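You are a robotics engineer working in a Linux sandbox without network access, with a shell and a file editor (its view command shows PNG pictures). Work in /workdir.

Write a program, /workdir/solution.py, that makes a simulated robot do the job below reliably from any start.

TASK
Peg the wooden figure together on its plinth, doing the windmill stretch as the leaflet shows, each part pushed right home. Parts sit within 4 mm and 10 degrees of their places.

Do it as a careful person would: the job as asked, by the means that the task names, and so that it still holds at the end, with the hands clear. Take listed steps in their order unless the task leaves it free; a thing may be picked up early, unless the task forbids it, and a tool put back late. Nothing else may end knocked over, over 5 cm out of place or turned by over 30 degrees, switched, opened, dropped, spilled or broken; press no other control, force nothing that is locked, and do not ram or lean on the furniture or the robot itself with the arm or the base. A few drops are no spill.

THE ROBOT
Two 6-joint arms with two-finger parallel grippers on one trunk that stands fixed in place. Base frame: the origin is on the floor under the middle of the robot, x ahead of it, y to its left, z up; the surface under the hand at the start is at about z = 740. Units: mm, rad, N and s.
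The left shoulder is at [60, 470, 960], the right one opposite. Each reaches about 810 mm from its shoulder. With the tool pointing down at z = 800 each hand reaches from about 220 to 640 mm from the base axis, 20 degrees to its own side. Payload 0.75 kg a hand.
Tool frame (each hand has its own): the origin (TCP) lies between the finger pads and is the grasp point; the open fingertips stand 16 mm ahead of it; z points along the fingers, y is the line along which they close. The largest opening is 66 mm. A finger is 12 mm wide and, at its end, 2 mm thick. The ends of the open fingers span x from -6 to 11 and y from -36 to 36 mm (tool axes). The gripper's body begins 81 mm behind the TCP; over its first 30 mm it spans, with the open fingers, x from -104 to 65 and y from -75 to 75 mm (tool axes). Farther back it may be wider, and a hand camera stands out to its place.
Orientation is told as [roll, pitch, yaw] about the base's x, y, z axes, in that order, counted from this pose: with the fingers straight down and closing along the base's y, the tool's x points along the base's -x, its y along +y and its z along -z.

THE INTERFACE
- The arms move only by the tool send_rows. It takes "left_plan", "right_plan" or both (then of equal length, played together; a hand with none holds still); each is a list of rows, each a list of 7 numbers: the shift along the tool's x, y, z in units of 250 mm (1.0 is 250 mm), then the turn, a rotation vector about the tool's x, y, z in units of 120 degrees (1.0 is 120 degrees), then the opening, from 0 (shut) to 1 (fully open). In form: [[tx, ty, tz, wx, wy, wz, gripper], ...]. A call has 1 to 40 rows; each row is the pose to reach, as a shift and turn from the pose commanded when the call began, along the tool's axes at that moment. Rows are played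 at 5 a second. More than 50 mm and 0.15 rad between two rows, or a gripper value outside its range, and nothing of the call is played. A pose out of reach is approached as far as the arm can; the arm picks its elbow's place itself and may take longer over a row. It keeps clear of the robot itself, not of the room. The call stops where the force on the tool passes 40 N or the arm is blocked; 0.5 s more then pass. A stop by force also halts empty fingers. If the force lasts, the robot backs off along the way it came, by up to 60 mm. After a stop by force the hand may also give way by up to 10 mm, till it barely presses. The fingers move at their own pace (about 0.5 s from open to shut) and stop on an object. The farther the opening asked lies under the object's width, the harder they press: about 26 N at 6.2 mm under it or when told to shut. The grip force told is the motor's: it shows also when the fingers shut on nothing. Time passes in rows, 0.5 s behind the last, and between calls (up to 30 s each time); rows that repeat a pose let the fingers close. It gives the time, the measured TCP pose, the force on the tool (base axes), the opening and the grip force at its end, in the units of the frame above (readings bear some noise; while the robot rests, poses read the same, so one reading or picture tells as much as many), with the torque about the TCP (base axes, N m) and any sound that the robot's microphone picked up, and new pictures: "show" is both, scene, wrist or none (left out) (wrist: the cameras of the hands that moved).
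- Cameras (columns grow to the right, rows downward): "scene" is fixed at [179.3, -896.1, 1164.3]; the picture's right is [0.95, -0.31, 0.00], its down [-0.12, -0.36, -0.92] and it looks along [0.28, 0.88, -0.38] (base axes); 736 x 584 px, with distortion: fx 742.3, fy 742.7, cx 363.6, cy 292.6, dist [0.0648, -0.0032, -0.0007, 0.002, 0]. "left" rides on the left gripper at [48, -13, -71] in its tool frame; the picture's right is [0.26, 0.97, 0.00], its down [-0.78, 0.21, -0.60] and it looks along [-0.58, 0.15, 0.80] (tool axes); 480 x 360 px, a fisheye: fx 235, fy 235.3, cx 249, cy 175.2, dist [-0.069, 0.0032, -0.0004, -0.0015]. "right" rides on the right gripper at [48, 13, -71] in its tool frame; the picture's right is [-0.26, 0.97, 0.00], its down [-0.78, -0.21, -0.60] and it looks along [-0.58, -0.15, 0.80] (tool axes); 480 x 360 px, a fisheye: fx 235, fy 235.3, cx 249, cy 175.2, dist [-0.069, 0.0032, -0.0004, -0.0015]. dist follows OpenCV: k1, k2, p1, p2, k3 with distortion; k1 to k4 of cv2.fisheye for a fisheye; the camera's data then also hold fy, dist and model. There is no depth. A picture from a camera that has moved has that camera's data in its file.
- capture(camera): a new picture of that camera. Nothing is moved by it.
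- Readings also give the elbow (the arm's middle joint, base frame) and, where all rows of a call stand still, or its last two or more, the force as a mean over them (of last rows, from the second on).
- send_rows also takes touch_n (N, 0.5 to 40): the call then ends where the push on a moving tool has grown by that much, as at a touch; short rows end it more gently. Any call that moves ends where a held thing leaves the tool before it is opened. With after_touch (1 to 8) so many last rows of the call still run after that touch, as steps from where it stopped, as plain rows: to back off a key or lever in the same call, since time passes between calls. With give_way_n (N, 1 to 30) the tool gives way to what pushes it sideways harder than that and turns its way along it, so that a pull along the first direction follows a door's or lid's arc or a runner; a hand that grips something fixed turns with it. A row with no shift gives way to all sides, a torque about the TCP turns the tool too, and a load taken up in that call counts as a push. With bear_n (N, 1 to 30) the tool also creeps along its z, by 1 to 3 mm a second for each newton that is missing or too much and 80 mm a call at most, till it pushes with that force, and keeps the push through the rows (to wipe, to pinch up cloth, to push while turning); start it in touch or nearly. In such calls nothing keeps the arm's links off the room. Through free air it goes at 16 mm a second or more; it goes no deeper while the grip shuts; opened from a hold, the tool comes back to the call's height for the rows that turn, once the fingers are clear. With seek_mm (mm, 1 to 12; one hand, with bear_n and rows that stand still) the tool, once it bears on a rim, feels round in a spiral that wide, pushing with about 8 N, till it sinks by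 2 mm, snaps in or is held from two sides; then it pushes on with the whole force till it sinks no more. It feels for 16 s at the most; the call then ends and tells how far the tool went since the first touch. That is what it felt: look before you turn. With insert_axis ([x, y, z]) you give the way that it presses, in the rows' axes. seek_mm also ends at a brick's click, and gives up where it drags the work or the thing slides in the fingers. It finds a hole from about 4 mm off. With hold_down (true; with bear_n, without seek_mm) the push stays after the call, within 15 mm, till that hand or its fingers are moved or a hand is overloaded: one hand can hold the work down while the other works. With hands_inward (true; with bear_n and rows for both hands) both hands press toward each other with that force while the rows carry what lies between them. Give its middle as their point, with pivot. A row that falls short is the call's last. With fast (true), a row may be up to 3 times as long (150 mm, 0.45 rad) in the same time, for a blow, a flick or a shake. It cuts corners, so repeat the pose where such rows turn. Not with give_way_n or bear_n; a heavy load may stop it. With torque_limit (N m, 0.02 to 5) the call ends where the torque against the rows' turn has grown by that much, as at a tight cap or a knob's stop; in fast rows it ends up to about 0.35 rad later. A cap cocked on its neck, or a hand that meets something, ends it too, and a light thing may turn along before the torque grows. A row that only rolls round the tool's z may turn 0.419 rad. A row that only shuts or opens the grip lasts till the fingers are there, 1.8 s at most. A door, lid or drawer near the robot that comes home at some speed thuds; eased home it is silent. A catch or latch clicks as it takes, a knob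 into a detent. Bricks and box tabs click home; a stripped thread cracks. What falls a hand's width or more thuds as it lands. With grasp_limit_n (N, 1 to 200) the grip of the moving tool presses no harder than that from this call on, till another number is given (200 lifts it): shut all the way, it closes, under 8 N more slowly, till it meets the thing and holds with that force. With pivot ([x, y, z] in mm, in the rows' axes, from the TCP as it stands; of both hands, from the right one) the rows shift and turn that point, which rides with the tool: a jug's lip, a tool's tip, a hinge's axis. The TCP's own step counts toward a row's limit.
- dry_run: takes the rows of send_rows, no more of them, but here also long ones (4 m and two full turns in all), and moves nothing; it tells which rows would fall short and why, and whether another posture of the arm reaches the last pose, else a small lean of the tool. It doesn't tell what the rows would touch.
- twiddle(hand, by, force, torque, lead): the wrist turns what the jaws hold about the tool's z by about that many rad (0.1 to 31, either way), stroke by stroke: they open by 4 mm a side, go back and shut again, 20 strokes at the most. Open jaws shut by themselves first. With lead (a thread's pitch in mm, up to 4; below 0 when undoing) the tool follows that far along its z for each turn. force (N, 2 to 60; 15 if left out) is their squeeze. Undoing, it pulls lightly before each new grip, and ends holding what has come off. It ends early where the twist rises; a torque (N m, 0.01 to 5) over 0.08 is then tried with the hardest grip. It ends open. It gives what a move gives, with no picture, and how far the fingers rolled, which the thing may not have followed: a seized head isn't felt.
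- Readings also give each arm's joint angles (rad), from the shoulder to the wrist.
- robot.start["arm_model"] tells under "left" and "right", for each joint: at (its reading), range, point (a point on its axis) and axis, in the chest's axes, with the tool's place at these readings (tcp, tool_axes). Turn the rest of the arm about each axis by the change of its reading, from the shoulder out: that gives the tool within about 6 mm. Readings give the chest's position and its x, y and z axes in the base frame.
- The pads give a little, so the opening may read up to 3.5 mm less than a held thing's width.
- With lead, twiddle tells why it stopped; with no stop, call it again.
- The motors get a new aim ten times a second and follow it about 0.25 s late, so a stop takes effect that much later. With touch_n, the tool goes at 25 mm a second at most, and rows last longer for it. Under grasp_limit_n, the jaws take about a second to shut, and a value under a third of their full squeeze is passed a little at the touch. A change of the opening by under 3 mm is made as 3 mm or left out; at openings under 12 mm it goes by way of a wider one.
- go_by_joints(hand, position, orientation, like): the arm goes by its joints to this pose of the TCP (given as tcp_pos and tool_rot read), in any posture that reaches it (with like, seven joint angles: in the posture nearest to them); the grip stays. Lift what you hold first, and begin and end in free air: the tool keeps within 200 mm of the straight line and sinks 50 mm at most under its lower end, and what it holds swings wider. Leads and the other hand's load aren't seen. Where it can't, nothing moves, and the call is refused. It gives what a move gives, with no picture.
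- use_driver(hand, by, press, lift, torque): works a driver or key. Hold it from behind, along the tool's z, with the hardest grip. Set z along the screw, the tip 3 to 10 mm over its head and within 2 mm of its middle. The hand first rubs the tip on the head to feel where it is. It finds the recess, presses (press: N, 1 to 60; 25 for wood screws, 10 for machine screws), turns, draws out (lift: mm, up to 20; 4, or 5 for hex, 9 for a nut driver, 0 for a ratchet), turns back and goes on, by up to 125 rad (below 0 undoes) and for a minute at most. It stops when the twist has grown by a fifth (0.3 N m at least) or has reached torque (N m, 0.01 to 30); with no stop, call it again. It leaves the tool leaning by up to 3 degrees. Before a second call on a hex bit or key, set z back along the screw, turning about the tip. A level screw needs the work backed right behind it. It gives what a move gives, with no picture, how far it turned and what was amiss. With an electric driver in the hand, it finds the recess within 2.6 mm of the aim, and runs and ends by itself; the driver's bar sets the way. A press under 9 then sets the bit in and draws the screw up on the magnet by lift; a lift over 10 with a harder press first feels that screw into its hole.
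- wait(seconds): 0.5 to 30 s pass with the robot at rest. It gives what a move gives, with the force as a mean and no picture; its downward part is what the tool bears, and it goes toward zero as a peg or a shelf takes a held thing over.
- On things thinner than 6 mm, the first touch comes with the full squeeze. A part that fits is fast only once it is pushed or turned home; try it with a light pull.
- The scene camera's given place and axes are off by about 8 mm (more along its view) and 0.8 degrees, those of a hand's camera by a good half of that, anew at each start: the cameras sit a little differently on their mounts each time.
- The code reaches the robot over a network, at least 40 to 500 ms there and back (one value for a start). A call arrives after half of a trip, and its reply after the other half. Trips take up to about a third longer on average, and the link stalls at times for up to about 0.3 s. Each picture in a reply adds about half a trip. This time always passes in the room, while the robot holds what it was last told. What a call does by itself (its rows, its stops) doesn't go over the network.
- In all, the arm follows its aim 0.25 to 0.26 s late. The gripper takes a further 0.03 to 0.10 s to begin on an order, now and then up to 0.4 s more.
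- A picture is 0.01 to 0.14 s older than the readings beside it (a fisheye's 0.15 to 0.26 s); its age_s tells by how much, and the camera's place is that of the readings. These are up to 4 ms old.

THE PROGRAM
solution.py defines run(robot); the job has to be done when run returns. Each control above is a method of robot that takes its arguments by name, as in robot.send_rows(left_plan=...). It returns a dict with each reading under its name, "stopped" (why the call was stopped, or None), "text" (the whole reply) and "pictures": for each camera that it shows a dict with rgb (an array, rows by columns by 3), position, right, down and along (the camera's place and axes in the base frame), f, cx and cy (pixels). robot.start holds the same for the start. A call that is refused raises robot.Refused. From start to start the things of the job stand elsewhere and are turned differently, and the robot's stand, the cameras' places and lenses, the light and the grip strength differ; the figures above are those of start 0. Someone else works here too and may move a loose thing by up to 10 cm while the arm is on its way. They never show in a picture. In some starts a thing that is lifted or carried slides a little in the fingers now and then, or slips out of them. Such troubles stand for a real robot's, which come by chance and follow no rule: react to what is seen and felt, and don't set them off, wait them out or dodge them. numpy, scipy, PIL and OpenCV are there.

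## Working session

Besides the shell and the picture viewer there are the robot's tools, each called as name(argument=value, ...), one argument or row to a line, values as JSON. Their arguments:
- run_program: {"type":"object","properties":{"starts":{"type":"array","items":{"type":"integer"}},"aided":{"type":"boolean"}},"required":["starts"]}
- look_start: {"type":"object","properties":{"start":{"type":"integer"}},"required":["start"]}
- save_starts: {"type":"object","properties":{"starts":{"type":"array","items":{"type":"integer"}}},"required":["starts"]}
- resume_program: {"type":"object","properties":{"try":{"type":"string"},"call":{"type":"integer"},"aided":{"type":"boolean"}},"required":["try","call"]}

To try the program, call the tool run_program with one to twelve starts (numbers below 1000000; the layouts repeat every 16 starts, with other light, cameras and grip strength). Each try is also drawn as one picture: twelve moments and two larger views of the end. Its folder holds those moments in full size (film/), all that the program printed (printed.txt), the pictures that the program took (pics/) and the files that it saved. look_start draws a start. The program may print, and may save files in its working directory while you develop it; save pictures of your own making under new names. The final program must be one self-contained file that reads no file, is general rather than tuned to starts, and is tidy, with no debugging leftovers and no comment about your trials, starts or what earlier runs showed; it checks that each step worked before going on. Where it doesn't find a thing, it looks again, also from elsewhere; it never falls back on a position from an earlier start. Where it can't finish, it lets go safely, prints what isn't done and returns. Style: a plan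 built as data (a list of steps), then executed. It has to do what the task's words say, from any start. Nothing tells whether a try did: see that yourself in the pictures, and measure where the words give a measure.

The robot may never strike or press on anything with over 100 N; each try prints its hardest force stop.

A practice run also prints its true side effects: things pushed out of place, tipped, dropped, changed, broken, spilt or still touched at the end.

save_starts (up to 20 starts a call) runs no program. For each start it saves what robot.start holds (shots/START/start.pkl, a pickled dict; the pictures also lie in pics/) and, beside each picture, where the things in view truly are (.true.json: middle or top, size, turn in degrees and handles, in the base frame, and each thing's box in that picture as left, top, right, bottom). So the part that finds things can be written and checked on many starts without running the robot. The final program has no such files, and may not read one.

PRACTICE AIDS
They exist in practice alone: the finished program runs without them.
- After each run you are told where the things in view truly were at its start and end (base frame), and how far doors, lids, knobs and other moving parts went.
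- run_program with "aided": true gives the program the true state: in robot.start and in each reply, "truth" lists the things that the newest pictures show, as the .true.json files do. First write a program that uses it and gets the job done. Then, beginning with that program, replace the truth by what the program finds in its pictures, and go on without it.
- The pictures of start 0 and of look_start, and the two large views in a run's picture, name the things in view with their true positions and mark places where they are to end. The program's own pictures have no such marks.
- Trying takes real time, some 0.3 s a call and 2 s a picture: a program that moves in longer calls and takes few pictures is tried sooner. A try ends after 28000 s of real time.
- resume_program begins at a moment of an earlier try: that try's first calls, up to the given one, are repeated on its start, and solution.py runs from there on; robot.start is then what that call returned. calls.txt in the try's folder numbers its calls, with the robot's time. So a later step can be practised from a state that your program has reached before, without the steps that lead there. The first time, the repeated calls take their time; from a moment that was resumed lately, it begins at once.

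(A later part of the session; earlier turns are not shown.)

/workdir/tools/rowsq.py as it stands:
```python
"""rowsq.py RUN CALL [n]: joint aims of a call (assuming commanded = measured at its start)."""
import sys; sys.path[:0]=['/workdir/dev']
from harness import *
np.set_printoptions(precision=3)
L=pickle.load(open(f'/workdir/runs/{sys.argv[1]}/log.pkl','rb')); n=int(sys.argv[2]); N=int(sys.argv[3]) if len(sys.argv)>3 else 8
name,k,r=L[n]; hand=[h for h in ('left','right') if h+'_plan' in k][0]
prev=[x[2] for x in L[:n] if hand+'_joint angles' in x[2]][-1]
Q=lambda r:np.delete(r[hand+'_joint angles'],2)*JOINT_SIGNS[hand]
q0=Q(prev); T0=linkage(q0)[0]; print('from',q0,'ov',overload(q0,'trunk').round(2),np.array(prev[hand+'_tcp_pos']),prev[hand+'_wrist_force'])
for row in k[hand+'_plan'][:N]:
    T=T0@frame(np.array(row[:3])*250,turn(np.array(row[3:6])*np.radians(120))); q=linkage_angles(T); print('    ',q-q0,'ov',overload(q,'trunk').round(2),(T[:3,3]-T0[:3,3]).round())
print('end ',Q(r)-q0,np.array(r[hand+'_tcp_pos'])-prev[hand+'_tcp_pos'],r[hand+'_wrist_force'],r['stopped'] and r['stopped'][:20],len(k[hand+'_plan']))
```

```bash
cd /workdir; cat dev/job.py
```

```text
from handle import *

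# ---------------------------------------------------------------- the job


class Step:
    """Peg a part of this kind at this place on the plinth, on the parts of these earlier steps."""

    def __init__(self, name, kind, place, *below):
        self.name, self.kind, self.place, self.below = name, kind, place, below


STEPS = [
    Step('left shoe', 'shoe', frame([55, 33, 18])),
    Step('right shoe', 'shoe', frame([55, -33, 18])),
    Step('left shin', 'shin', frame([55, 33, 42]), 'left shoe'),
    Step('right shin', 'shin', frame([55, -33, 42]), 'right shoe'),
    Step('left thigh', 'thigh', frame([55, 33, 108]), 'left shin'),
    Step('right thigh', 'thigh', frame([55, -33, 108]), 'right shin'),
    Step('hip block', 'hip block', frame([55, 0, 178]), 'left thigh', 'right thigh'),
    Step('pegged arm', 'pegged arm', frame([-45, 0, 18])),
    Step('trunk', 'trunk', frame([-45, 0, 152]), 'hip block', 'pegged arm'),
    Step('wristband arm', 'wristband arm', frame([-45, 0, 258]), 'trunk'),
    Step('head', 'head', frame([-45, 0, 152]) @ NECK, 'trunk'),
]
# The parts by which a leaning figure is best pulled upright.
HANDLES = ['pegged arm', 'hip block', 'thigh', 'shin', 'shoe', 'trunk', 'wristband arm', 'head']
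MOST_MOVES, MOST_TROUBLES, MOST_REPEATS = 70, 30, 5


class Job:
    """Works through the steps, one carry at a time, from what the world looks like after each."""

    def __init__(self, world):
        self.world, self.built, self.foreseen, self.troubles, self.finished = world, {}, set(), [], False

    def seat(self, step):
        return self.world.plinth.pose @ step.place

    def resting_on(self, step):
        return [each for each in self.built if step.name in each.below]

    def astray(self):
        """The built steps whose parts are not home."""
        return [step for step, part in self.built.items()
                if part not in self.world.figure() or not is_home(part.kind, part.pose, self.seat(step))]

    def undone(self):
        return [step for step in STEPS if step not in self.built or step in self.astray()]

    def last_step(self, part):
        return [step for step in STEPS if step.kind == part.kind][-1]

    def things_at(self, step, part):
        """What will stand about when this step comes, the part aside."""
        world, earlier = self.world, [each for each in STEPS[:STEPS.index(step)] if each not in self.built]
        used = [thing for thing in world.loose() if thing.kind != step.kind and thing.kind in [each.kind for each in earlier]]
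        return standing(world, part, *used) + [Thing(world.belief, each.kind, self.seat(each)) for each in earlier]

    def put_by(self, part, avoid=()):
        """The cost and legs of setting the part down now where it can be fetched at its turn."""
        world, step = self.world, self.last_step(part)
        return plan_carry(world, part, self.seat(step), standing(world, part), self.things_at(step, part), avoid)

    def early_leg(self, step):
        """A carry that fetches a later part out of a corner that the growing figure would shut off, if there is one."""
        world = self.world
        for part in world.loose():
            last = self.last_step(part)
            if last is not step and part not in self.foreseen:
                self.foreseen.add(part)
                cost, _ = plan_carry(world, part, self.seat(last), self.things_at(last, part))
                if cost > 25:
                    cost_now, legs = self.put_by(part)
                    if cost_now < cost - 3:
                        return legs[0]
        return None

    def next_move(self, step):
        """The next move toward this step: of its own part, or of one that is in the way."""
        world, seat = self.world, self.seat(step)
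        parts = world.loose(step.kind)
        if not parts:
            raise Trouble(f'no {step.kind} is to be seen')
        _, legs = min([plan_carry(world, part, seat, standing(world, part)) for part in parts], key=lambda plan: plan[0])
        if legs:
            return legs[0]
        for part in parts:
            move = (plan_righting(world, part, standing(world, part)) or self.clearing_leg(part, seat)
                    or plan_righting(world, part, standing(world, part), 0.4) or plan_shove(world, part, standing(world, part)))
            if move:
                return move
        raise Trouble(f'there is no way to carry the {step.kind}')

    def clearing_leg(self, part, seat):
        """A carry of another part that lets this one be fetched, if there is one."""
        world = self.world
        for other in sorted(world.loose(), key=lambda thing: np.linalg.norm(thing.middle - part.middle))[1:6]:
            _, legs = plan_carry(world, part, seat, standing(world, part, other))
            if legs or plan_righting(world, part, standing(world, part, other), 0.4):
                avoid = [other.middle, part.middle] + [leg.rest[:3, 3] for leg in legs[:-1]]
                for leg in self.put_by(other, avoid)[1]:
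                    return leg
        return None

    def carried_by(self, support, step):
        """Where the part of the step would be if it had swayed with the part that bears it."""
        pose, place = self.built[support].pose, support.place
        height = step.place[2, 3] - place[2, 3]
        return shifted(self.seat(step), (pose - self.seat(support))[:3] @ (0, 0, height, 1))

    def judge(self, views, step, guesses):
        """The pose of the step's part: its seat, unless another fits the views clearly better; None if it is gone."""
        world, part = self.world, self.built[step]
        known, seat = standing(world, part), nearest_spin(part.kind, part.pose, self.seat(step))
        poses, edges = zip(trace_alone(views, part.kind, seat, doubt(0.7, 0.007), known), refit(world, views, part, guesses))
        at_home, elsewhere = Clues(world, views, known).fit(part.kind, np.array(poses)) + edges
        if at_home > max(0.1, elsewhere - 0.3):
            return seat
        near = np.abs(off_seat(part.kind, poses[1], seat)) < (20, 40, 0.35)
        return poses[1] if elsewhere > 0.4 and near.all() else None

    def inspect(self):
        """Looks closely at what is built, and takes back the steps whose parts have come off."""
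        world, views, steps, gone = self.world, [], sorted(self.built, key=STEPS.index), []
        for part in self.built.values():
            part.loosen(doubt(3, 0.03))
        for _ in range(2):
            views += look_at(world, np.mean([part.middle for part in self.built.values()], 0), 300, views)
        for arm in world.arms.values():
            park(world, arm)
        views += world.look('scene')
        tracked = {step: part.pose for step, part in self.built.items()}
        for step in steps:
            self.put_home(step)
        for step in steps:
            swayed = [self.carried_by(each, step) for each in steps if each.name in step.below]
            pose = self.judge(views, step, [tracked[step], *swayed])
            if pose is None:
                gone.append(step)
            else:
                self.built[step].put(world.plinth, pose, doubt(0.7, 0.01))
        for step in reversed(steps):
            above = self.resting_on(step)
            if any(step in gone or each not in self.astray() for each in above):
                self.put_home(step)
            elif step in gone:
                world.things.remove(self.built.pop(step))
        return views

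    def put_home(self, step):
        part = self.built[step]
        part.put(self.world.plinth, nearest_spin(part.kind, part.pose, self.seat(step)), doubt(0.5, 0.007))

    def check(self):
        """Sees whether all parts still stand where they stood, and finds those that do not."""
        world = self.world
        slipped = [step for step, part in self.built.items() if part not in world.things]
        for step in slipped:
            # It may have fallen onto its peg.
            self.built[step] = world.add(step.kind, world.plinth, self.seat(step), doubt(1, 0.01))
        self.built = {step: part for step, part in self.built.items() if part in world.figure()}
        for part in world.loose():
            part.loosen(doubt([0.3, 0.3, 0], [0, 0, 0.01]))
        views = world.look('scene')
        follow_plinth(world)
        for part in [part for part in world.loose() if world.lacks(part)]:
            world.things.remove(part)
        if slipped or self.astray() or any(map(world.lacks, world.figure())) or len(self.built) == len(STEPS):
            views = self.inspect()
        if missing(world):
            take_stock(world, views)

    def mend(self):
        """Brings home the lowest part that stands proud, or else the leaning figure by a part that it holds together well by."""
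        def rank(step):
            proud = off_seat(step.kind, self.built[step].pose, self.seat(step))[0] > 5
            return (0, STEPS.index(step)) if proud else (1, HANDLES.index(step.kind))

        world = self.world
        for step in sorted(self.astray(), key=rank):
            leg = plan_hold(world, self.built[step], standing(world, self.built[step]), HOLDS[step.kind], lambda hold: hold.cost)
            if leg is not None:
                world.failed_grips.append((leg.arm, leg.hold))
                return reseat(world, leg, step.place, not self.resting_on(step))
        raise Trouble('the figure leans and cannot be reached')

    def advance(self, step):
        world = self.world
        leg = self.early_leg(step) or self.next_move(step)
        if isinstance(leg, Shove):
            return shove(world, leg)
        world.failed_grips.append((leg.arm, leg.hold))
        take(world, leg)
        if leg.final:
            self.built[step] = leg.part
            peg_on(world, leg.arm, step.place)
        elif leg.rest is None:
            put_away(world, leg.arm)
        else:
            set_down(world, leg.arm, leg.rest)
        world.failed_grips.pop()

    def clear_hands(self):
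        for arm in self.world.arms.values():
            for _ in range(2):
                if self.attempt(lambda: clear_hand(self.world, arm)):
                    break

    def attempt(self, action):
        """Does something, and tells whether it went without trouble."""
        try:
            action()
            return True
        except (Trouble, self.world.robot.Refused, ValueError) as trouble:
            print(f'trouble: {trouble}')
            self.troubles.append((len(self.built), str(trouble)))
            return False

    def hopeless(self):
        return len(self.troubles) > MOST_TROUBLES or any(self.troubles.count(each) > MOST_REPEATS for each in self.troubles)

    def move_on(self):
        self.check()
        self.finished = not self.undone()
        if self.astray():
            self.mend()
        elif self.undone():
            self.advance(self.undone()[0])

    def work(self):
        world = self.world
        while not self.hopeless() and not self.attempt(lambda: survey(world)):
            pass
        for _ in range(MOST_MOVES):
            if self.finished or self.hopeless():
                break
            if not self.attempt(self.move_on):
                self.clear_hands()
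        if world.board is not None:
            self.clear_hands()
        for arm in world.arms.values():
            if arm.held is not None:
                self.attempt(lambda: let_down(world, arm))


def run(robot):
    job = Job(World(robot))
    job.work()
    print('the figure is built' if job.finished else 'not done: ' + ', '.join(step.name for step in job.undone()))
```

```bash
cd /workdir; cat dev/handle.py
```

```text
from find import *

# ---------------------------------------------------------------- taking and setting down


def watch(world, part, *cameras):
    """Looks at the part, and seeks it close by if it is not where it was believed to be; tells whether it was seen."""
    views = world.look(*cameras)
    share, count = world.seen(part)
    if share > 0.4 or count <= 10:
        return True
    pose, found = refit(world, views, part, [part.pose])
    if found < max(0.33, share + 0.1):
        return share > 0.25
    world.belief.retract()
    part.put(part.carrier, pose, doubt(2, 0.04))
    world.absorb(views)
    return True


def expect(world, part, *cameras):
    if not watch(world, part, *cameras):
        if part.carrier is world.board:
            world.things.remove(part)
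        raise Trouble(f'the {part.kind} is not where it should be')


def steer(world, arm, part, goal, within, tries):
    """Goes to the tool frame that goal() gives, looking and correcting till it is this near."""
    for attempt in range(tries):
        middle = part.middle
        if attempt:
            world.inch(arm, goal(), 0.035)
        else:
            world.glide(arm, goal(), 8)
        expect(world, part, arm.hand)
        if np.linalg.norm(part.middle - middle) > 6:
            raise Trouble(f'the {part.kind} gave way to the hand')
        shift, angle = stride(arm.pose, goal())
        if shift + 30 * angle < within:
            break


def approach(world, arm, part, place, opening):
    """Brings the tool, opened this wide, to this frame on the part."""
    def tool(back):
        return part.pose @ place @ frame([0, 0, -back])

    park(world, world.other(arm))
    arm.opening_asked = opening
    planned = tool(BACK)
    travel(world, arm, arm.joints_for(planned))
    part.loosen(doubt([1.5, 1.5, 0.3], [0.01, 0.01, 0.04]))
    expect(world, part, arm.hand)
    shift, angle = stride(planned, tool(BACK))
    if shift + 50 * angle > 15:
        raise Trouble(f'the {part.kind} lies otherwise than it seemed')
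    steer(world, arm, part, lambda: tool(22), 3.5, 3)
    steer(world, arm, part, lambda: tool(0), 1.8, 4)


def shove(world, plan):
    """Shoves a part along; where it ends up has to be found anew."""
    arm = plan.arm
    approach(world, arm, plan.part, plan.tool, 0)
    world.things.remove(plan.part)
    world.inch(arm, shifted(arm.pose, plan.shift))
    world.glide(arm, shifted(arm.pose @ frame([0, 0, -BACK]), -plan.shift / 4))
    park(world, arm)


def grasp(world, leg):
    arm, hold, part = leg.arm, leg.hold, leg.part
    approach(world, arm, part, leg.spin @ hold.tool, hold.opening)
    world.set_fingers(arm, 0)
    world.set_fingers(arm, 0)
    if not (-1.6 if hold.width > 60 else -5) < arm.opening - hold.width < 4:
        raise Trouble(f'the fingers missed the {part.kind}')
    arm.held, arm.taken_from = part, part.carrier
    part.put(arm, part.pose, doubt(2, 0.04))
    expect(world, part, arm.hand)


def hoist(world, arm, goal):
    """Raises the tool to the goal, without the shoulder if that is overloaded."""
    world.inch(arm, goal, np.inf if overload(arm.q, kind_held(arm)) else 0)


def lift(world, arm, way=UP):
    """Draws the held part straight off what it stands on."""
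    start = arm.pose
    for far in (3, 7, 12):
        world.inch(arm, shifted(start, far * way))
    arm.taken_from = None
    hoist(world, arm, shifted(start, RISE * way))


def take(world, leg):
    """Grasps the part and lifts it till it hangs free, also if it swings in the fingers."""
    arm, part = leg.arm, leg.part
    grasp(world, leg)
    lift(world, arm)
    for _ in range(7):
        part.loosen(doubt(1.5, 0.04))
        watch(world, part, arm.hand)
        if carry(part.pose, SKINS[part.kind])[:, 2].min() > world.board.pose[2, 3] + 10:
            break
        hoist(world, arm, shifted(arm.pose, 20 * UP))


def holding(part, pose):
    """The tool frame that puts the held part in this pose."""
    return pose @ inverse(part.place)


def mouth_from(part, pose):
    """Where the part's mouth is, counted from where it would be in this pose."""
    return carry(part.pose - pose, mouth_of(part.kind))


def bring_over(world, arm, goal, way):
    """Carries the held part over the pose that goal() gives, turned about its hole as suits the arm; gives that turn."""
    part, spins = arm.held, SPINS[arm.held.kind]
    _, best = stance(world, standing(world), arm, part.kind, holding(part, goal() @ spins), arm.opening + 12, way, daring=1)
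    if best is None:
        raise Trouble(f'the {part.kind} lies badly in the hand')
    travel(world, arm, arm.joints_for(holding(part, shifted(goal(), way * (RISE + 6)) @ spins[best])))
    part.loosen(doubt(2, 0.05))
    watch(world, part, arm.hand, 'scene')
    return spins[best]


def hover(world, arm, pose, within):
    """Inches the held part to the pose till the readings put it there."""
    for _ in range(4):
        miss = mouth_from(arm.held, pose)
        if np.linalg.norm(miss * (1, 1, 0.4)) < within and stride(arm.held.pose, pose)[1] < 0.04:
            break
        world.inch(arm, holding(arm.held, pose))


def line_up(world, arm, goal, height, within):
    """Brings the held part to this height over the pose that goal() gives; tells whether it was seen there.

    The shoulder is set first, well above, to the angle that it should have where the part touches down.
    """
    part = arm.held

    def tool(above):
        return holding(part, shifted(goal(), (height + above) * UP))

    for attempt in range(6):
        askew = stride(arm.pose_at(arm.joints_near(tool(-3), arm.q[1])), tool(-3))[1] > 0.012 * (1 + attempt ** 2 / 4)
        if askew:
            world.move(arm, [arm.joints_near(tool(8), world.line(arm, tool(-3))[-1, 1])], 6)
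        else:
            hover(world, arm, shifted(goal(), (height + 1.5) * UP), 2 * within)
        before = mouth_from(part, goal())
        part.loosen(doubt(0.4, 0.008))
        seen = watch(world, part, arm.hand, 'scene')
        if not askew and np.linalg.norm(mouth_from(part, goal()) - before) < 2 * within:
            break
    hover(world, arm, shifted(goal(), height * UP), within)
    return seen


def lower(world, arm, pose, heights):
    """Inches the held part down to these heights over the pose, till something stops it; gives the height reached."""
    for height in heights:
        lead = world.inch(arm, holding(arm.held, shifted(pose, height * UP)))
        reached = mouth_from(arm.held, pose)[2]
        if reached > height + 2.3:
            arm.slack = lead
            break
    return reached


def let_go(world, arm, carrier, pose, deviations):
    """Opens the hand and draws it off; the part is left about at this pose."""
    part, wide = arm.held, arm.opening > 60
    world.set_fingers(arm, arm.opening + 16)
    part.put(carrier, pose, deviations)
    arm.held = arm.taken_from = None
    if wide:
        # The fingers barely clear the trunk: they slide down and along it, to where it is narrower, before they rise.
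        start = arm.pose
        for shift in ((-5, 0, -8), (-16, 0, -6), (-18, 0, 10)):
            world.inch(arm, shifted(start, pose[:3, :3] @ shift))
        hoist(world, arm, shifted(arm.pose, (BACK - 10) * UP))
    else:
        world.glide(arm, arm.pose @ frame([0, 0, -BACK]))
    return part


def set_down(world, arm, pose):
    place = inverse(world.board.pose) @ pose
    place = place @ bring_over(world, arm, lambda: world.board.pose @ place, UP)
    line_up(world, arm, lambda: world.board.pose @ place, 6, 1.5)
    lower(world, arm, world.board.pose @ place, (2, -1, -3))
    place[:2, 3] = (inverse(world.board.pose) @ arm.held.pose)[:2, 3]
    part = let_go(world, arm, world.board, world.board.pose @ place, STANDING if place[2, 2] > 0.99 else doubt(2, 0.04))
    expect(world, part, arm.hand)


def spare_rest(world, arm, daring):
    """A free spot for the held part: as it should stand, or as nearly so as the hand can, to tip over by itself."""
    part, things, best = arm.held, standing(world), (np.inf, None)
    pointing = holding(part, RESTS[part.kind])[:3, 2]
    for angle in (0, np.pi / 2) if part.kind in ROUND else np.arange(0, slant(-pointing) + 0.15, 0.15):
        rest = frame(R=turn(angle * unit(np.cross(UP, pointing)))) @ RESTS[part.kind]
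        height = 12 * max(0, daring - 1) - carry(rest, part.shape.points)[:, 2].min()
        rests, extras = free_rests(world, things, part.kind, shifted(rest, height * UP))
        if angle or daring > 1:
            extras += 60 * angle + falling_risk(world, things, carry(rests, part.shape.centre), part.shape.radius)
        tools = holding(part, rests[:, None] @ SPINS[part.kind])
        costs = reach_costs(arm, part.kind, tools, UP)[1].min(1, initial=np.inf) + extras
        for i in np.argsort(costs)[:150]:
            if costs[i] >= best[0]:
                break
            cost = stance(world, things, arm, part.kind, tools[i], arm.opening + 16, UP, min(daring, 1))[0] + extras[i]
            best = min(best, (cost, rests[i]), key=lambda found: found[0])
    return best[1]


def put_away(world, arm):
    """Sets the held part down on a free spot; if need be with little room, or from just above the board."""
    for daring in (0, 0.7, 1.5, 2.5):
        rest = spare_rest(world, arm, daring)
        if rest is not None:
            return set_down(world, arm, rest)
    raise Trouble(f'there is no place for the {arm.held.kind}')


def clear_hand(world, arm):
    """Empties the hand and takes it aside."""
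    part = arm.held
    if part is not None:
        world.set_fingers(arm, 0)
        if arm.opening < EMPTY:
            world.things.remove(part)
            arm.held = arm.taken_from = None
        elif arm.taken_from is not None:
            let_go(world, arm, arm.taken_from, part.pose, doubt(2, 0.04))
        else:
            if room_from(standing(world), carry(part.pose, SKINS[part.kind]), 0) < 8:
                on_neck = part.kind == 'head' and part.middle[2] > world.board.pose[2, 3] + 150
                lift(world, arm, part.pose[:3, 2] if on_neck else UP)
            put_away(world, arm)
    if arm.opening_asked == 0:
        world.set_fingers(arm, arm.opening + 24)
    if room_of(world, arm, arm.q[None])[0] < 15:
        back_off(world, arm)
    park(world, arm)


def let_down(world, arm):
    """The last resort: lowers what the hand holds till it touches something, and leaves it there."""
    depth = carry(arm.held.pose, SKINS[arm.held.kind])[:, 2].min() - world.board.pose[2, 3] + 20
    world.send(arm, arm.rows(arm.q, world.line(arm, shifted(arm.pose, -min(depth, 380) * UP))), touch_n=8)
    let_go(world, arm, world.board, arm.held.pose, doubt(5, 0.1))


def back_off(world, arm):
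    """Draws the empty hand out of a tight place, straight back if that is clear."""
    ways = unit([-arm.pose[:3, 2], UP - arm.pose[:3, 2], UP])
    postures = arm.joints_for(shifted(arm.pose, ways[:, None] * np.linspace(8, BACK, 4)[:, None]))
    rooms = [room_of(world, arm, q).mean() if joint_margin(q).min() > -0.1 else -np.inf for q in postures]
    best = np.argmax(np.array(rooms) + (4, 2, 0))
    if np.isfinite(rooms[best]):
        world.move(arm, postures[best], 8)
        world.look(arm.hand, 'scene')


# ---------------------------------------------------------------- pegging


def nearest_spin(kind, pose, seat):
    """The seat, turned about its peg as such a part in this pose is, as far as it may be turned."""
    seats = seat @ SPINS[kind]
    return seats[np.argmax((seats[:, :3, :3] * pose[:3, :3]).sum((1, 2)))]


def off_seat(kind, pose, seat):
    """How far the holes of such a part stand proud of their pegs' feet, how far aside, and by how many radians it leans."""
    place = inverse(nearest_spin(kind, pose, seat)) @ pose
    shifts = carry(place, HOLES[kind]) - HOLES[kind]
    return shifts[:, 2].max(), np.linalg.norm(shifts[:, :2], axis=1).max(), np.linalg.norm(place[:2, 2])


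def is_home(kind, pose, seat):
    proud, aside, lean = off_seat(kind, pose, seat)
    return abs(proud) < 3 and aside < 3.5 and lean < 0.11


def next_aim(misses):
    """Where a peg most likely stands, counted from where it is seen, after the hole has missed it at these points."""
    spots = np.mgrid[-3:3.1:0.25, -3:3.1:0.25].reshape(2, -1).T

    def catches(points):
        return 0.85 * np.exp(-(cdist(np.reshape(points, (-1, 2)), spots) / 1.1) ** 4)

    odds = np.exp(-np.square(spots).sum(1) / 2.5) * np.prod(1 - catches(misses), 0)
    return np.r_[spots[np.argmax(catches(spots) @ odds)], 0]


def push_home(world, arm, seat, aim=0):
    """Lowers the held part along its peg, presses it down and eases off; tells whether it is home."""
    part = arm.held
    lower(world, arm, shifted(seat(), aim), (3, 0, -1.5))
    eased = arm.q + arm.slack
    world.follow(arm, eased + np.array([0, 2, 4, 4, 4, 0, 0])[:, None] * arm.strain(-UP))
    part.loosen(doubt(1.5, 0.04))
    world.plinth.loosen(doubt([0.3, 0.3, 0], [0, 0, 0.002]))
    expect(world, part, arm.hand, 'scene')
    proud, aside, _ = off_seat(part.kind, part.pose, seat())
    return proud < 4 and aside < 5


def draw_up(world, arm, seat):
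    """Draws the held part up till it is clear of its peg."""
    part = arm.held
    start, proud = part.pose, min(PEG_LENGTH, mouth_from(part, seat())[2])
    for far in np.arange(PEG_LENGTH + 4 - proud, 0, -5)[::-1]:
        world.inch(arm, holding(part, shifted(start, far * UP)))
    arm.taken_from = None


def fit_upright(world, arm, seat):
    """Feels for the upright peg with light touches, and pushes the held part home on it."""
    part, misses = arm.held, []
    for _ in range(12):
        aim = next_aim(misses)
        if not line_up(world, arm, lambda: shifted(seat(), aim), PEG_LENGTH + 2.5, 0.5):
            raise Trouble(f'the {part.kind} is not to be seen in the hand')
        entered = lower(world, arm, shifted(seat(), aim), [PEG_LENGTH - 5]) < PEG_LENGTH - 2.3
        misses.append(mouth_from(part, seat())[:2])
        if entered and push_home(world, arm, seat, aim):
            return
        draw_up(world, arm, seat)
    raise Trouble(f'the {part.kind} does not go on')


def watch_neck(world, arm):
    """Looks at the held head and at the figure, which sways at the least push; gives the frame of its neck."""
    arm.held.loosen(doubt(0.3, 0.015))
    for part in world.figure():
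        if part.kind != 'shoe':
            part.loosen(doubt([2, 1, 0.3], 0.006 if part.kind in ('trunk', 'wristband arm') else 0.02))
    expect(world, arm.held, arm.hand, 'scene')
    return next(part.pose @ NECK for part in world.figure() if part.kind == 'trunk')


def face_neck(world, arm, seat):
    """Brings the hole of the held head exactly before the neck."""
    head = arm.held
    world.glide(arm, holding(head, seat() @ frame([0, 0, NECK_LENGTH + 8])), 6)
    for _ in range(7):
        neck = watch_neck(world, arm)
        proud, aside, _ = off_seat('head', head.pose, neck)
        if aside < 0.7 and proud < NECK_LENGTH + 5.5:
            break
        world.inch(arm, holding(head, frame(carry(neck, [0, 0, NECK_LENGTH + 3]), seat()[:3, :3])), 0.06, 40)


def slide_along(world, arm, seat, end):
    """Slides the held head along the neck till it is this far from home; tells whether it got there.

    Where it binds, the figure gives way; the head is then eased round about till the figure springs back.
    """
    head, neck, binds = arm.held, watch_neck(world, arm), 0
    proud = off_seat('head', head.pose, neck)[0]
    way, line = np.sign(end - proud), (inverse(seat()) @ neck)[:2, 3] * (proud > NECK_LENGTH)
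    for _ in range(22):
        easing = rot_z(2.4 * binds - 2.4)[:2, :2] @ (inverse(seat()[:3, :3]) @ UP)[:2] * min(binds, 1 + binds / 12)
        depth = way * min(way * off_seat('head', head.pose, seat())[0] + 4, way * proud + 7, way * end + 2)
        world.inch(arm, holding(head, seat() @ frame([*(line + easing), depth])), 0.06, 40)
        neck = watch_neck(world, arm)
        before, proud = proud, off_seat('head', head.pose, neck)[0]
        if way * (end - proud) < 0.6 or (way * (end - proud) < 1.6 and binds > 1):
            return True
        binds = binds + 1 if way * (proud - before) < 1 else 0
    return False


def draw_off_neck(world, arm, seat):
    slide_along(world, arm, seat, NECK_LENGTH + 3)
    arm.taken_from = None


def fit_head(world, arm, seat):
    for _ in range(3):
        face_neck(world, arm, seat)
        if slide_along(world, arm, seat, 0):
            return
        draw_off_neck(world, arm, seat)
    raise Trouble('the head does not go on')


def leave_home(world, arm, seat):
    """Lets the part go on its seat and looks at it."""
    part = let_go(world, arm, world.plinth, seat(), doubt(2, 0.03))
    expect(world, part, arm.hand, 'scene')
    if is_home(part.kind, part.pose, seat()):
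        part.put(world.plinth, seat(), doubt(0.3, 0.004) * (1 + 3 * (part.kind == 'head')))


def peg_on(world, arm, place):
    """Pegs the held part at this place on the plinth."""
    def seat():
        return world.plinth.pose @ place

    place = place @ bring_over(world, arm, seat, seat()[:3, 2])
    if follow_plinth(world):
        place = place @ bring_over(world, arm, seat, seat()[:3, 2])
    (fit_head if arm.held.kind == 'head' else fit_upright)(world, arm, seat)
    leave_home(world, arm, seat)


def reseat(world, leg, place, bare):
    """Takes hold of a built part that leans or stands proud, and brings it home with all that it is pegged to."""
    def seat():
        return world.plinth.pose @ place

    arm, part = leg.arm, leg.part
    grasp(world, leg)
    place = inverse(world.plinth.pose) @ nearest_spin(part.kind, part.pose, seat())
    if part.kind == 'head':
        home, draw_off = slide_along(world, arm, seat, 0), draw_off_neck
    else:
        world.glide(arm, holding(part, shifted(seat(), max(0, mouth_from(part, seat())[2]) * UP)), 3)
        home, draw_off = push_home(world, arm, seat), draw_up
    if home or not bare:
        leave_home(world, arm, seat)
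    else:
        draw_off(world, arm, seat)
        peg_on(world, arm, place)
```

```bash
cd /workdir; ls runs/044_start134 | head -80 | tr '\n' ' '; ls runs/044_start134/ov | tr '\n' ' ' | cut -c1-3000; echo; sed -n 544,556p runs/044_start134/calls.txt | cut -c1-300; python3 tools/rowsq.py 044_start134 548 2>&1 | tail -30
```

```text
calls.txt ck_020.pkl ck_072.pkl ck_118.pkl ck_184.pkl ck_235.pkl ck_273.pkl ck_315.pkl ck_357.pkl ck_403.pkl ck_435.pkl ck_485.pkl ck_544.pkl ck_551.pkl ck_597.pkl ck_651.pkl ck_694.pkl ck_731.pkl ck_801.pkl film film.png log.pkl notes.txt ov pics printed.txt solution.py views.pkl 001_0.jpg 002_0.jpg 005_0.jpg 007_0.jpg 009_0.jpg 012_0.jpg 014_0.jpg 016_0.jpg 018_0.jpg 020_0.jpg 021_0.jpg 024_0.jpg 026_0.jpg 028_0.jpg 031_0.jpg 036_0.jpg 039_0.jpg 039_1.jpg 042_0.jpg 042_1.jpg 045_0.jpg 045_1.jpg 057_0.jpg 057_1.jpg 068_0.jpg 068_1.jpg 072_0.jpg 072_1.jpg 073_0.jpg 076_0.jpg 078_0.jpg 080_0.jpg 082_0.jpg 084_0.jpg 087_0.jpg 092_0.jpg 096_0.jpg 096_1.jpg 099_0.jpg 099_1.jpg 102_0.jpg 102_1.jpg 108_0.jpg 108_1.jpg 118_0.jpg 119_0.jpg 123_0.jpg 125_0.jpg 127_0.jpg 129_0.jpg 132_0.jpg 137_0.jpg 140_0.jpg 140_1.jpg 143_0.jpg 143_1.jpg 146_0.jpg 146_1.jpg 156_0.jpg 156_1.jpg 169_0.jpg 169_1.jpg 180_0.jpg 180_1.jpg 184_0.jpg 184_1.jpg 185_0.jpg 187_0.jpg 189_0.jpg 191_0.jpg 193_0.jpg 195_0.jpg 197_0.jpg 200_0.jpg 205_0.jpg 208_0.jpg 208_1.jpg 211_0.jpg 211_1.jpg 214_0.jpg 214_1.jpg 220_0.jpg 220_1.jpg 231_0.jpg 231_1.jpg 235_0.jpg 235_1.jpg 236_0.jpg 238_0.jpg 240_0.jpg 242_0.jpg 244_0.jpg 247_0.jpg 252_0.jpg 255_0.jpg 255_1.jpg 258_0.jpg 258_1.jpg 262_0.jpg 262_1.jpg 269_0.jpg 269_1.jpg 273_0.jpg 273_1.jpg 274_0.jpg 276_0.jpg 278_0.jpg 280_0.jpg 283_0.jpg 288_0.jpg 291_0.jpg 291_1.jpg 294_0.jpg 294_1.jpg 300_0.jpg 300_1.jpg 311_0.jpg 311_1.jpg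 315_0.jpg 315_1.jpg 316_0.jpg 319_0.jpg 321_0.jpg 323_0.jpg 325_0.jpg 327_0.jpg 329_0.jpg 332_0.jpg 337_0.jpg 340_0.jpg 340_1.jpg 343_0.jpg 343_1.jpg 347_0.jpg 347_1.jpg 357_0.jpg 358_0.jpg 361_0.jpg 363_0.jpg 365_0.jpg 367_0.jpg 369_0.jpg 372_0.jpg 377_0.jpg 380_0.jpg 380_1.jpg 383_0.jpg 383_1.jpg 388_0.jpg 388_1.jpg 399_0.jpg 399_1.jpg 403_0.jpg 403_1.jpg 404_0.jpg 406_0.jpg 408_0.jpg 410_0.jpg 413_0.jpg 418_0.jpg 421_0.jpg 421_1.jpg 424_0.jpg 424_1.jpg 427_0.jpg 427_1.jpg 435_0.jpg 436_0.jpg 438_0.jpg 440_0.jpg 442_0.jpg 445_0.jpg 450_0.jpg 454_0.jpg 454_1.jpg 457_0.jpg 457_1.jpg 461_0.jpg 461_1.jpg 471_0.jpg 471_1.jpg 481_0.jpg 481_1.jpg 485_0.jpg 485_1.jpg 486_0.jpg 489_0.jpg 491_0.jpg 493_0.jpg 496_0.jpg 501_0.jpg 504_0.jpg 504_1.jpg 507_0.jpg 507_1.jpg 510_0.jpg 510_1.jpg 513_0.jpg 513_1.jpg 519_0.jpg 519_1.jpg 529_0.jpg 529_1.jpg 540_0.jpg 540_1.jpg 544_0.jpg 544_1.jpg 545_0.jpg 547_0.jpg 549_0.jpg 552_0.jpg 553_0.jpg 555_0.jpg 557_0.jpg 560_0.jpg 562_0.jpg 564_0.jpg 566_0.jpg 568_0.jpg 571_0.jpg 576_0.jpg 579_0.jpg 579_1.jpg 582_0.jpg 582_1.jpg 585_0.jpg 585_1.jpg 587_0.jpg 587_1.jpg 597_0.jpg 598_0.jpg 602_0.jpg 604_0.jpg 606_0.jpg 608_0.jpg 610_0.jpg 612_0.jpg 615_0.jpg 620_0.jpg 625_0.jpg 625_1.jpg 628_0.jpg 628_1.jpg 631_0.jpg 631_1.jpg 634_0.jpg 634_1.jpg 647_0.jpg 650_0.jpg 650_1.jpg 652_0.jpg 654_0.jpg 656_0.jpg 658_0.jpg 661_0.jpg 666_0.jpg 669_0.jpg 669_1.jpg 672_0.jpg 672_1.jpg 676_0.jpg 676_1.jpg 687_0.jpg 687_1.jpg 694_0.jpg 694_1.jpg 695_0.jpg 697_0.jpg 699_0.jpg 701_0.jpg 704_0.jpg 709_0.jpg 712_0.jpg 712_1.jpg 715_0.jpg 715_1.jpg 718_0.jpg 718_1.jpg 727_0.jpg 727_1.jpg 731_0.jpg 731_1.jpg 732_0.jpg 734_0.jpg 736_0.jpg 738_0.jpg 741_0.jpg 746_0.jpg 749_0.jpg 749_1.jpg 752_0.jpg 752_1.jpg 755_0.jpg 755_1.jpg 758_0.jpg 758_1.jpg 761_0.jpg 761_1.jpg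 764_0.jpg 764_1.jpg 

544 795.8 s capture
545 796.8 s capture
546 801.9 s send_rows
547 802.1 s capture
548 805.6 s send_rows
549 805.7 s capture
550 806.9 s send_rows
551 813.2 s send_rows
552 813.4 s capture
553 813.9 s capture
554 818.6 s send_rows
555 818.8 s capture
556 822.5 s send_rows
from [-0.906  0.747  1.454  1.403  0.688 -1.955] ov 0.0 [529.9  73.5 855. ] [-9.8, 0.8, 8.7]
     [ 0.006  0.007 -0.003  0.004 -0.012 -0.001] ov 0.0 [ 2.  0. -3.]
     [ 0.013  0.014 -0.007  0.008 -0.019 -0.002] ov 0.0 [ 5.  2. -6.]
     [ 0.019  0.021 -0.011  0.012 -0.025 -0.003] ov 0.0 [ 8.  3. -9.]
     [ 0.026  0.028 -0.014  0.016 -0.032 -0.003] ov 0.0 [ 10.   5. -12.]
     [ 0.032  0.036 -0.019  0.02  -0.038 -0.003] ov 0.0 [ 13.   6. -15.]
     [ 0.039  0.043 -0.023  0.024 -0.044 -0.004] ov 0.0 [ 16.   8. -18.]
     [ 0.045  0.051 -0.028  0.028 -0.05  -0.004] ov 0.0 [ 18.   9. -21.]
     [ 0.052  0.058 -0.032  0.031 -0.056 -0.004] ov 0.0 [ 21.  11. -24.]
end  [ 0.068  0.049 -0.061  0.06  -0.054  0.025] [35.5 11.  -3.9] [-24.5, 7.2, 27.3] None 13
```

```bash
cd /workdir; cat dev/world.py dev/arm.py
```

```text
from arm import *

# ---------------------------------------------------------------- the robot and what it sees


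class Trouble(Exception):
    """A step did not work as planned."""


class World:
    """The robot, its cameras and the kit, kept up to date from every reply and picture."""

    def __init__(self, robot):
        self.robot, self.belief, self.rng = robot, Belief(), np.random.default_rng(0)
        self.arms = {hand: Arm(self.belief, hand, robot.start) for hand in ('left', 'right')}
        self.cameras = {hand: arm.camera for hand, arm in self.arms.items()}
        self.cameras['scene'] = Thing(self.belief, 'camera', told_pose(robot.start['pictures']['scene']), doubt(8, 0.012))
        self.greens, self.things, self.traces, self.failed_grips = {}, [], [], []
        self.board = self.plinth = None

    def other(self, arm):
        return self.arms['left' if arm.hand == 'right' else 'right']

    def add(self, kind, carrier, pose, deviations):
        place = pose if carrier is None else inverse(carrier.pose) @ pose
        self.things.append(Thing(self.belief, kind, place, deviations, carrier))
        return self.things[-1]

    def loose(self, kind=None):
        """The parts that lie about, neither held nor built in."""
        return [thing for thing in self.things[2:] if thing.carrier is self.board and kind in (None, thing.kind)]

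    def figure(self):
        """The parts that are built in."""
        return [thing for thing in self.things if thing.carrier is self.plinth]

    def view(self, name, picture=None, masked=True):
        """A picture of that camera, with the robot taken out of it."""
        if picture is None:
            picture = self.robot.capture(camera=name)['pictures'][name]
        view = View(picture, self.cameras[name], self.greens.get(name))
        for arm in self.arms.values():
            if arm.hand != name:
                centres, radii = arm.balls(arm.q[None], arm.opening)
                view.mask_balls(np.c_[centres[0], radii + 4][radii > 0])
            for finger in arm.fingers if masked else ():
                loft = finger.shape.lofts[0]
                for low, high in zip(loft.levels[:-1], loft.levels[1:]):
                    points = finger.shape.points[np.abs(finger.shape.points[:, 2] - (low + high) / 2) <= (high - low) / 2]
                    view.mask(carry(finger.pose, points), 2)
        return view

    def coarse_guess(self, view):
        """The errors with which the board's green and the plinth's black mat best fill their places in the view."""
        things, eye, covariance = (self.board, self.plinth), view.pose[:3, 3], self.belief.covariance
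        link = np.concatenate([self.belief.link(view, thing) for thing in things])
        variances, ways = np.linalg.eigh(link @ covariance @ link.T)
        ways, deviations = ways[:, variances > 1e-7], np.sqrt(variances[variances > 1e-7])
        rows, columns = (7 * index for index in np.nonzero(view.clear[::7, ::7]))
        rays, chance = view.rays(np.c_[columns, rows]).astype(np.float32), view.chance(rows, columns)
        # What is dark or coloured may stand before the board; the white table does not.
        as_board, as_mat = 1.2 * chance[GREEN] - 0.8 * chance[WHITE] - 0.2, 0.6 * chance[BLACK] - chance[GREEN] - 0.3

        def covered(index, draws, height, middle, half):
            pose, steps = things[index].pose, (draws * deviations @ ways.T)[:, 6 * index:6 * index + 6]
            back = inverse(frame(pose[:3, 3] + steps[:, :3], Rotation.from_rotvec(steps[:, 3:]).as_matrix() @ pose[:3, :3]))
            start, way = carry(back, eye).astype(np.float32)[..., None], back[:, :3, :3].astype(np.float32) @ rays.T
            spots = start[:, :2] + way[:, :2] * (height - start[:, 2:]) / np.minimum(way[:, 2:], -1e-3)
            return (np.abs(spots[:, 0] - middle[0]) < half[0]) & (np.abs(spots[:, 1] - middle[1]) < half[1])

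        draws = np.zeros((1, len(deviations)))
        for size in (1.1, 0.6, 0.4, 0.25, 0.15, 0.1, 0.06, 0.03):
            more = np.repeat(draws, 400 // len(draws), 0)
            draws = np.concatenate([draws, more + size * self.rng.normal(size=more.shape)])
            green = covered(0, draws, 0, BOARD_MIDDLE, BOARD_HALF) & ~covered(1, draws, 8, (0, 0), (97, 77))
            fits = green @ as_board + covered(1, draws, 18, (0, 0), (85, 65)) @ as_mat - np.square(draws).sum(1)
            draws = draws[np.argsort(-fits)[:10]]
        return covariance @ link.T @ ways @ (draws[0] / deviations)

    def absorb(self, views):
        """Corrects the belief by the views; one in which the plinth may lie far off is first fitted by colours."""
        link = self.belief.link(views[0], self.plinth)[:3]
        scatter = np.sqrt(np.trace(link @ self.belief.covariance @ link.T)) / np.linalg.norm(self.plinth.middle - views[0].pose[:3, 3])
        reach, guess = (10, self.coarse_guess(views[0])) if scatter * views[0].focal[0] > 8 else (24, 0)
        self.traces = self.belief.absorb(views, self.things, self.things, reach, guess)
        return views

    def look(self, *names, enough=0.35):
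        """Takes and absorbs views; where a hand finds less than enough of the plinth's edges, its arm is doubted."""
        self.board.loosen(doubt([0.05, 0.05, 0], [0, 0, 1e-4]))
        views = self.absorb([self.view(name) for name in names])
        share, count = self.seen(self.plinth, views[0])
        if names[0] in self.arms and share < enough and count > 50:
            arm = self.arms[names[0]]
            self.reconsider(views, arm.slots, np.r_[arm.LASTING / 3, arm.LOCAL * 2])
        return views

    def reconsider(self, views, slots, deviations):
        """Doubts these errors anew, if the views last absorbed then fit clearly better; tells whether they do."""
        matches = sum(trace.matches() for trace in self.traces)
        self.belief.retract()
        covariance = self.belief.covariance.copy()
        self.belief.fade(slots, 1, deviations)
        self.absorb(views)
        if sum(trace.matches() for trace in self.traces) > 1.15 * matches + 15:
            return True
        self.belief.retract()
        self.belief.covariance = covariance
        self.absorb(views)
        return False

    def seen(self, thing, view=None):
        """The share of the thing's edges that the last look, or this view of it, found, and how many were in sight."""
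        traces = [trace for trace in self.traces if trace.thing is thing and view in (None, trace.view)]
        count = sum(len(trace.points) for trace in traces)
        return sum(trace.matches() for trace in traces) / max(count, 1), count

    def lacks(self, thing):
        """Whether the last look should have shown the thing, and did not."""
        share, count = self.seen(thing)
        return share < 0.15 and count > 25

    def find_fingers(self, arm):
        """Learns how the hand's camera sits on its mount from where it sees the fingers."""
        view = self.view(arm.hand, masked=False)
        self.belief.absorb([view], arm.fingers, arm.fingers)

    def send(self, arm, rows, **options):
        reply = self.robot.send_rows(**{arm.hand + '_plan': rows}, **options)
        for each in self.arms.values():
            each.read(reply)
        return reply

    def follow(self, arm, aims):
        """Sends the joint aims after the first, which is the present one."""
        for first in range(0, len(aims) - 1, 40):
            stopped = self.send(arm, arm.rows(aims[first], aims[first + 1:first + 41]))['stopped']
            if stopped:
                arm.slack = np.zeros(6)
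                raise Trouble(f'the {arm.hand} arm stopped: {stopped}')
            if arm.held is not None and arm.opening < EMPTY:
                raise Trouble(f'the {arm.held.kind} has left the fingers')

    def move(self, arm, path, pace=30, rest=1, corners=False):
        """Leads the arm along a joint path at this many millimetres a row."""
        aims = arm.aims(subdivided(np.array([arm.q, *np.repeat(path, 1 + corners, 0)]), pace, pace / 250))
        self.follow(arm, np.concatenate([aims[:1], subdivided(aims, 45, 0.135), np.repeat(aims[-1:], rest, 0)]))

    def line(self, arm, goal):
        """The joint path that takes the tool straight to the goal."""
        step = gap(goal, arm.pose)
        count = int(max(np.linalg.norm(step[:3]) / 10, np.linalg.norm(step[3:]) / 0.05)) + 1
        path = arm.joints_for(np.array([nudged(arm.pose, step * (i + 1) / count) for i in range(count)]))
        if joint_margin(path).min() < -0.13 or np.abs(np.diff([arm.q, *path], axis=0)).max() > 0.7:
            raise Trouble(f'the {arm.hand} arm cannot reach that far')
        return path

    def glide(self, arm, goal, pace=12):
        self.move(arm, self.line(arm, goal), pace)

    def inch(self, arm, goal, askew=np.inf, stiffness=15):
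        """A short glide without the shoulder, whose friction is too coarse for it; gives by how far each joint trails its aim.

        Where that would leave the tool more than askew radians off, the shoulder has to take part.
        """
        q = arm.joints_near(goal, arm.q[1], stiffness)
        if stride(arm.pose_at(q), goal)[1] > askew:
            self.glide(arm, goal, 3)
            return arm.slack
        aims = arm.aims(subdivided(np.array([arm.q, q]), 2, 0.015))
        aims[1:, 1], arm.slack[1] = arm.q[1], 0
        self.follow(arm, np.concatenate([aims, aims[-1:]]))
        return aims[-1] - arm.q

    def set_fingers(self, arm, opening, **options):
        arm.opening_asked = float(np.clip(opening, 0, FULL_OPENING))
        return self.send(arm, arm.rows(arm.q, np.array([arm.q] * 2)), **options)
from belief import *

# ---------------------------------------------------------------- the arms

UPPER_ARM, UPPER_ARM_BEND, FOREARM, HAND_LENGTH = 305.85, 0.196, 300.0, 199.74
FULL_OPENING, EMPTY = 66.0, 3.0
JOINT_SIGNS = {'left': np.array([-1, 1, 1, -1, 1, -1]), 'right': np.ones(6)}
# One posture family, kept off the straight elbow and the straight wrist.
JOINT_LOW, JOINT_HIGH = np.array([[-2.9, -1.3, 0.58, -2.85, 0.25, -2.9], [2.9, 1.15, 2.85, 2.85, 2.05, 2.9]])
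# How far friction lets each joint trail its aim.
PLAY = np.array([0.002, 0.018, 0.008, 0.004, 0.003, 0.005])
# How hard each joint pushes, in N mm for each radian that it trails.
STIFFNESS = np.array([130, 250, 300, 38, 85, 10]) * 1000.0
# The weight moment, in N m, above which the shoulder hardly lifts.
LIFT_LIMIT = 11.3


def linkage(q):
    """Tool frame, elbow, wrist and joint axes for joint angles, counted from the shoulder."""
    q = np.moveaxis(np.asarray(q, float), -1, 0)
    waist = rot_z(q[0])
    elbow = (waist @ rot_y(q[1] + UPPER_ARM_BEND))[..., 2] * UPPER_ARM
    forearm = waist @ rot_y(q[1] + q[2]) @ rot_z(q[3])
    wrist = elbow + forearm[..., 2] * FOREARM
    R = forearm @ rot_y(q[4]) @ rot_z(q[5])
    axes = [waist[..., 2], waist[..., 1], waist[..., 1], forearm[..., 2], forearm[..., 1], R[..., 2]]
    return frame(wrist + R[..., 2] * HAND_LENGTH, R), elbow, wrist, axes


def linkage_angles(tool):
    """The joint angles that give these tool frames, counted from the shoulder; NaN out of reach."""
    x, y, z = np.moveaxis(tool[..., :3, 3] - tool[..., :3, 2] * HAND_LENGTH, -1, 0)
    far = np.sqrt(x * x + y * y + z * z)
    with np.errstate(invalid='ignore'):
        rise = np.arccos((UPPER_ARM ** 2 + far ** 2 - FOREARM ** 2) / (2 * UPPER_ARM * far))
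        bend = np.arccos((far ** 2 - UPPER_ARM ** 2 - FOREARM ** 2) / (2 * UPPER_ARM * FOREARM))
    waist, shoulder = np.arctan2(y, x), np.arctan2(np.hypot(x, y), z) - rise - UPPER_ARM_BEND
    elbow = bend + UPPER_ARM_BEND
    M = np.swapaxes(rot_z(waist) @ rot_y(shoulder + elbow), -1, -2) @ tool[..., :3, :3]
    return np.stack([waist, shoulder, elbow, np.arctan2(M[..., 1, 2], M[..., 0, 2]),
                     np.arccos(np.clip(M[..., 2, 2], -1, 1)), np.arctan2(M[..., 2, 1], -M[..., 2, 0])], -1)


def joint_slopes(q):
    """How each joint nudges the tool."""
    tool, elbow, wrist, axes = linkage(q)
    points = np.array([np.zeros(3), np.zeros(3), elbow, elbow, wrist, wrist])
    return np.c_[np.cross(axes, tool[:3, 3] - points), axes].T


def joint_margin(q):
    """How far the joints stay inside their range; negative outside it or out of reach."""
    return np.nan_to_num(np.minimum(q - JOINT_LOW, JOINT_HIGH - q), nan=-9).min(-1)


def overload(q, kind):
    """By how much the arm's weight, with such a part in the hand, passes what the shoulder lifts."""
    mass, slope = MASSES.get(kind, 0.05), q[..., 1] + q[..., 2]
    hand = np.sin(slope) * np.cos(q[..., 4]) + np.cos(slope) * np.sin(q[..., 4]) * np.cos(q[..., 3])
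    moment = ((2.275 + mass) * UPPER_ARM * np.sin(q[..., 1] + UPPER_ARM_BEND) + (1.416 + mass) * FOREARM * np.sin(slope)
              + (0.428 + mass) * HAND_LENGTH * hand)
    return np.maximum(0, 9.81e-3 * moment - LIFT_LIMIT)


def stride(a, b):
    """The way from one frame to another, in millimetres of shift and radians of turn."""
    step = gap(b, a)
    return np.linalg.norm(step[:3]), np.linalg.norm(step[3:])


def subdivided(path, mm, rad):
    """The joint path after its first point, in steps of at most this much shift and turn of the tool."""
    steps = []
    for a, b in zip(path[:-1], path[1:]):
        tools = linkage(np.linspace(a, b, 7))[0]
        shift, angle = 6 * np.max([stride(*pair) for pair in zip(tools[:-1], tools[1:])], 0)
        count = int(np.ceil(max(shift / mm, angle / rad, np.abs(b - a).max() / (1.5 * rad), 1e-6)))
        steps.extend(np.linspace(a, b, count + 1)[1:])
    return np.array(steps)


def balls_in(x, y, z, radius):
    """Balls that fill a box."""
    spans = [np.linspace(a + radius, b - radius, int(np.ceil((b - a - 2 * radius) / (1.3 * radius))) + 1)
             for a, b in (x, y, z)]
    centres = np.stack(np.meshgrid(*spans), -1).reshape(-1, 3)
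    return np.c_[centres, np.full(len(centres), 1.15 * radius)]


def thinned(points, spacing):
    return points[np.unique(np.rint(points / spacing), axis=0, return_index=True)[1]]


PALM = np.concatenate([balls_in((-24, 26), (-76, 76), (-100, -74), 13), balls_in((24, 64), (-24, 24), (-90, -68), 11),
                       balls_in((-104, 20), (-24, 24), (-137, -89), 24), balls_in((-32, 32), (-32, 32), (-225, -120), 32)])
FINGER = thinned(SHAPES['finger +'].points, 7)


def hand_balls(opening):
    finger = np.c_[FINGER + (0, opening / 2, 0), np.zeros(len(FINGER))]
    return np.concatenate([PALM, finger, finger * (1, -1, 1, 1)])


class Arm:
    """An arm with what is known of its errors: joint zeros, the shoulder's shift and lean, and a local rest."""

    LASTING = np.array([0.02, 0.02, 0.02, 0.045, 0.045, 0.045, 6, 6, 6, 0.008, 0.008])
    LOCAL = doubt(0.8, 0.002)

    def __init__(self, belief, hand, start):
        self.belief, self.hand = belief, hand
        self.side = 1 if hand == 'left' else -1
        self.shoulder = start['chest position'] + np.array(start['arm_model'][hand]['point'][1])
        self.errors, self.slack = np.zeros(17), np.zeros(6)
        self.slots = belief.enrol(self, np.r_[self.LASTING, self.LOCAL])
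        self.fingers = [Thing(belief, kind, np.eye(4), carrier=self) for kind in ('finger +', 'finger -')]
        self.q, self.parked, self.opening_asked = None, None, FULL_OPENING
        # The part in the fingers, and what it still stands on.
        self.held = self.taken_from = None
        self.read(start)
        told = shifted(linkage(self.q)[0], self.shoulder)
        self.camera = Thing(belief, 'camera', inverse(told) @ told_pose(start['pictures'][hand]), doubt(3, 0.007), self)

    def read(self, reply):
        """Takes in the readings; the finer position reading makes up for the rounding of the joint angles."""
        q = np.delete(reply[self.hand + '_joint angles'], 2) * JOINT_SIGNS[self.hand]
        miss = reply[self.hand + '_tcp_pos'] - self.shoulder - linkage(q)[0][:3, 3]
        J = joint_slopes(q)[:3]
        q = q + J.T @ np.linalg.solve(J @ J.T + 150 ** 2 * np.eye(3), miss)
        if self.q is not None:
            shift, angle = stride(linkage(self.q)[0], linkage(q)[0])
            share = np.exp(-(shift + 200 * angle) / 150)
            self.errors[11:] *= share
            self.belief.fade(slice(self.slots.stop - 6, self.slots.stop), share,
                             self.LOCAL * np.sqrt(1.02 - share ** 2))
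        self.q, self.opening = q, reply[self.hand + '_gripper_width']
        self.force = np.array(reply.get(self.hand + '_mean force', reply[self.hand + '_wrist_force']))
        for finger, side in zip(self.fingers, (1, -1)):
            finger.place = frame([0, side * self.opening / 2, 0])
        self.correct(0)

    def correct(self, step):
        self.errors += step
        self.base = frame(self.shoulder + self.errors[6:9], turn([*self.errors[9:11], 0]))
        self.pose = self.pose_at(self.q)

    def jacobian(self):
        J = np.zeros((6, len(self.belief.covariance)))
        whole = lever(self.pose[:3, 3] - self.base[:3, 3])
        J[:, self.slots] = np.c_[joint_slopes(self.q + self.errors[:6]), whole[:, :5], np.eye(6)]
        return J

    def pose_at(self, q):
        return nudged(self.base @ linkage(q + self.errors[:6])[0], self.errors[11:])

    def joints_for(self, tool):
        return linkage_angles(inverse(self.base) @ nudged(tool, -self.errors[11:])) - self.errors[:6]

    def joints_near(self, tool, shoulder, stiffness=15):
        """The posture with this shoulder angle that comes nearest to a tool frame, above all at the held part's hole."""
        at = np.zeros(3) if self.held is None else carry(self.held.place, mouth_of(self.held.kind))
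        q = np.r_[self.q[0], shoulder, self.q[2:]]
        for _ in range(4):
            pose = self.pose_at(q)
            weights = doubt(1, stiffness)[:, None] * lever(tool[:3, :3] @ at)
            J = weights @ joint_slopes(q + self.errors[:6]) * (1, 0, 1, 1, 1, 1)
            q = q + np.linalg.solve(J.T @ J + 10 ** 2 * np.eye(6), J.T @ weights @ gap(tool, pose))
        return q

    def balls(self, q, opening):
        """Centres and radii of balls that cover the hand and the links, for each posture."""
        _, elbow, wrist, _ = linkage(q + self.errors[:6])
        t = np.linspace(0, 1, 8)[:, None]
        links = np.concatenate([wrist[:, None] * (1 - t) + elbow[:, None] * t, elbow[:, None] * t], 1)
        hand = hand_balls(opening)
        return (np.concatenate([carry(self.base, links), carry(self.pose_at(q), hand[:, :3])], 1),
                np.r_[np.full(16, 42.0), hand[:, 3]])

    def aims(self, path):
        """The aims that lead the joints along a path in spite of their play, the present aim first."""
        at, aims = self.q, [self.q + self.slack]
        for q in path:
            moves = np.abs(q - at) > 0.0006
            self.slack = np.where(moves, PLAY * np.sign(q - at), self.slack)
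            at = np.where(moves, q, at)
            aims.append(at + self.slack)
        return np.array(aims)

    def strain(self, force):
        """How far the joints' aims must lead for the tool to push with this force."""
        return joint_slopes(self.q)[:3].T @ force / STIFFNESS

    def rows(self, start, aims):
        steps = inverse(linkage(start)[0]) @ linkage(aims)[0]
        return [[*(step[:3, 3] / 250), *(turn_of(step) / np.radians(120)), self.opening_asked / FULL_OPENING]
                for step in steps]
```

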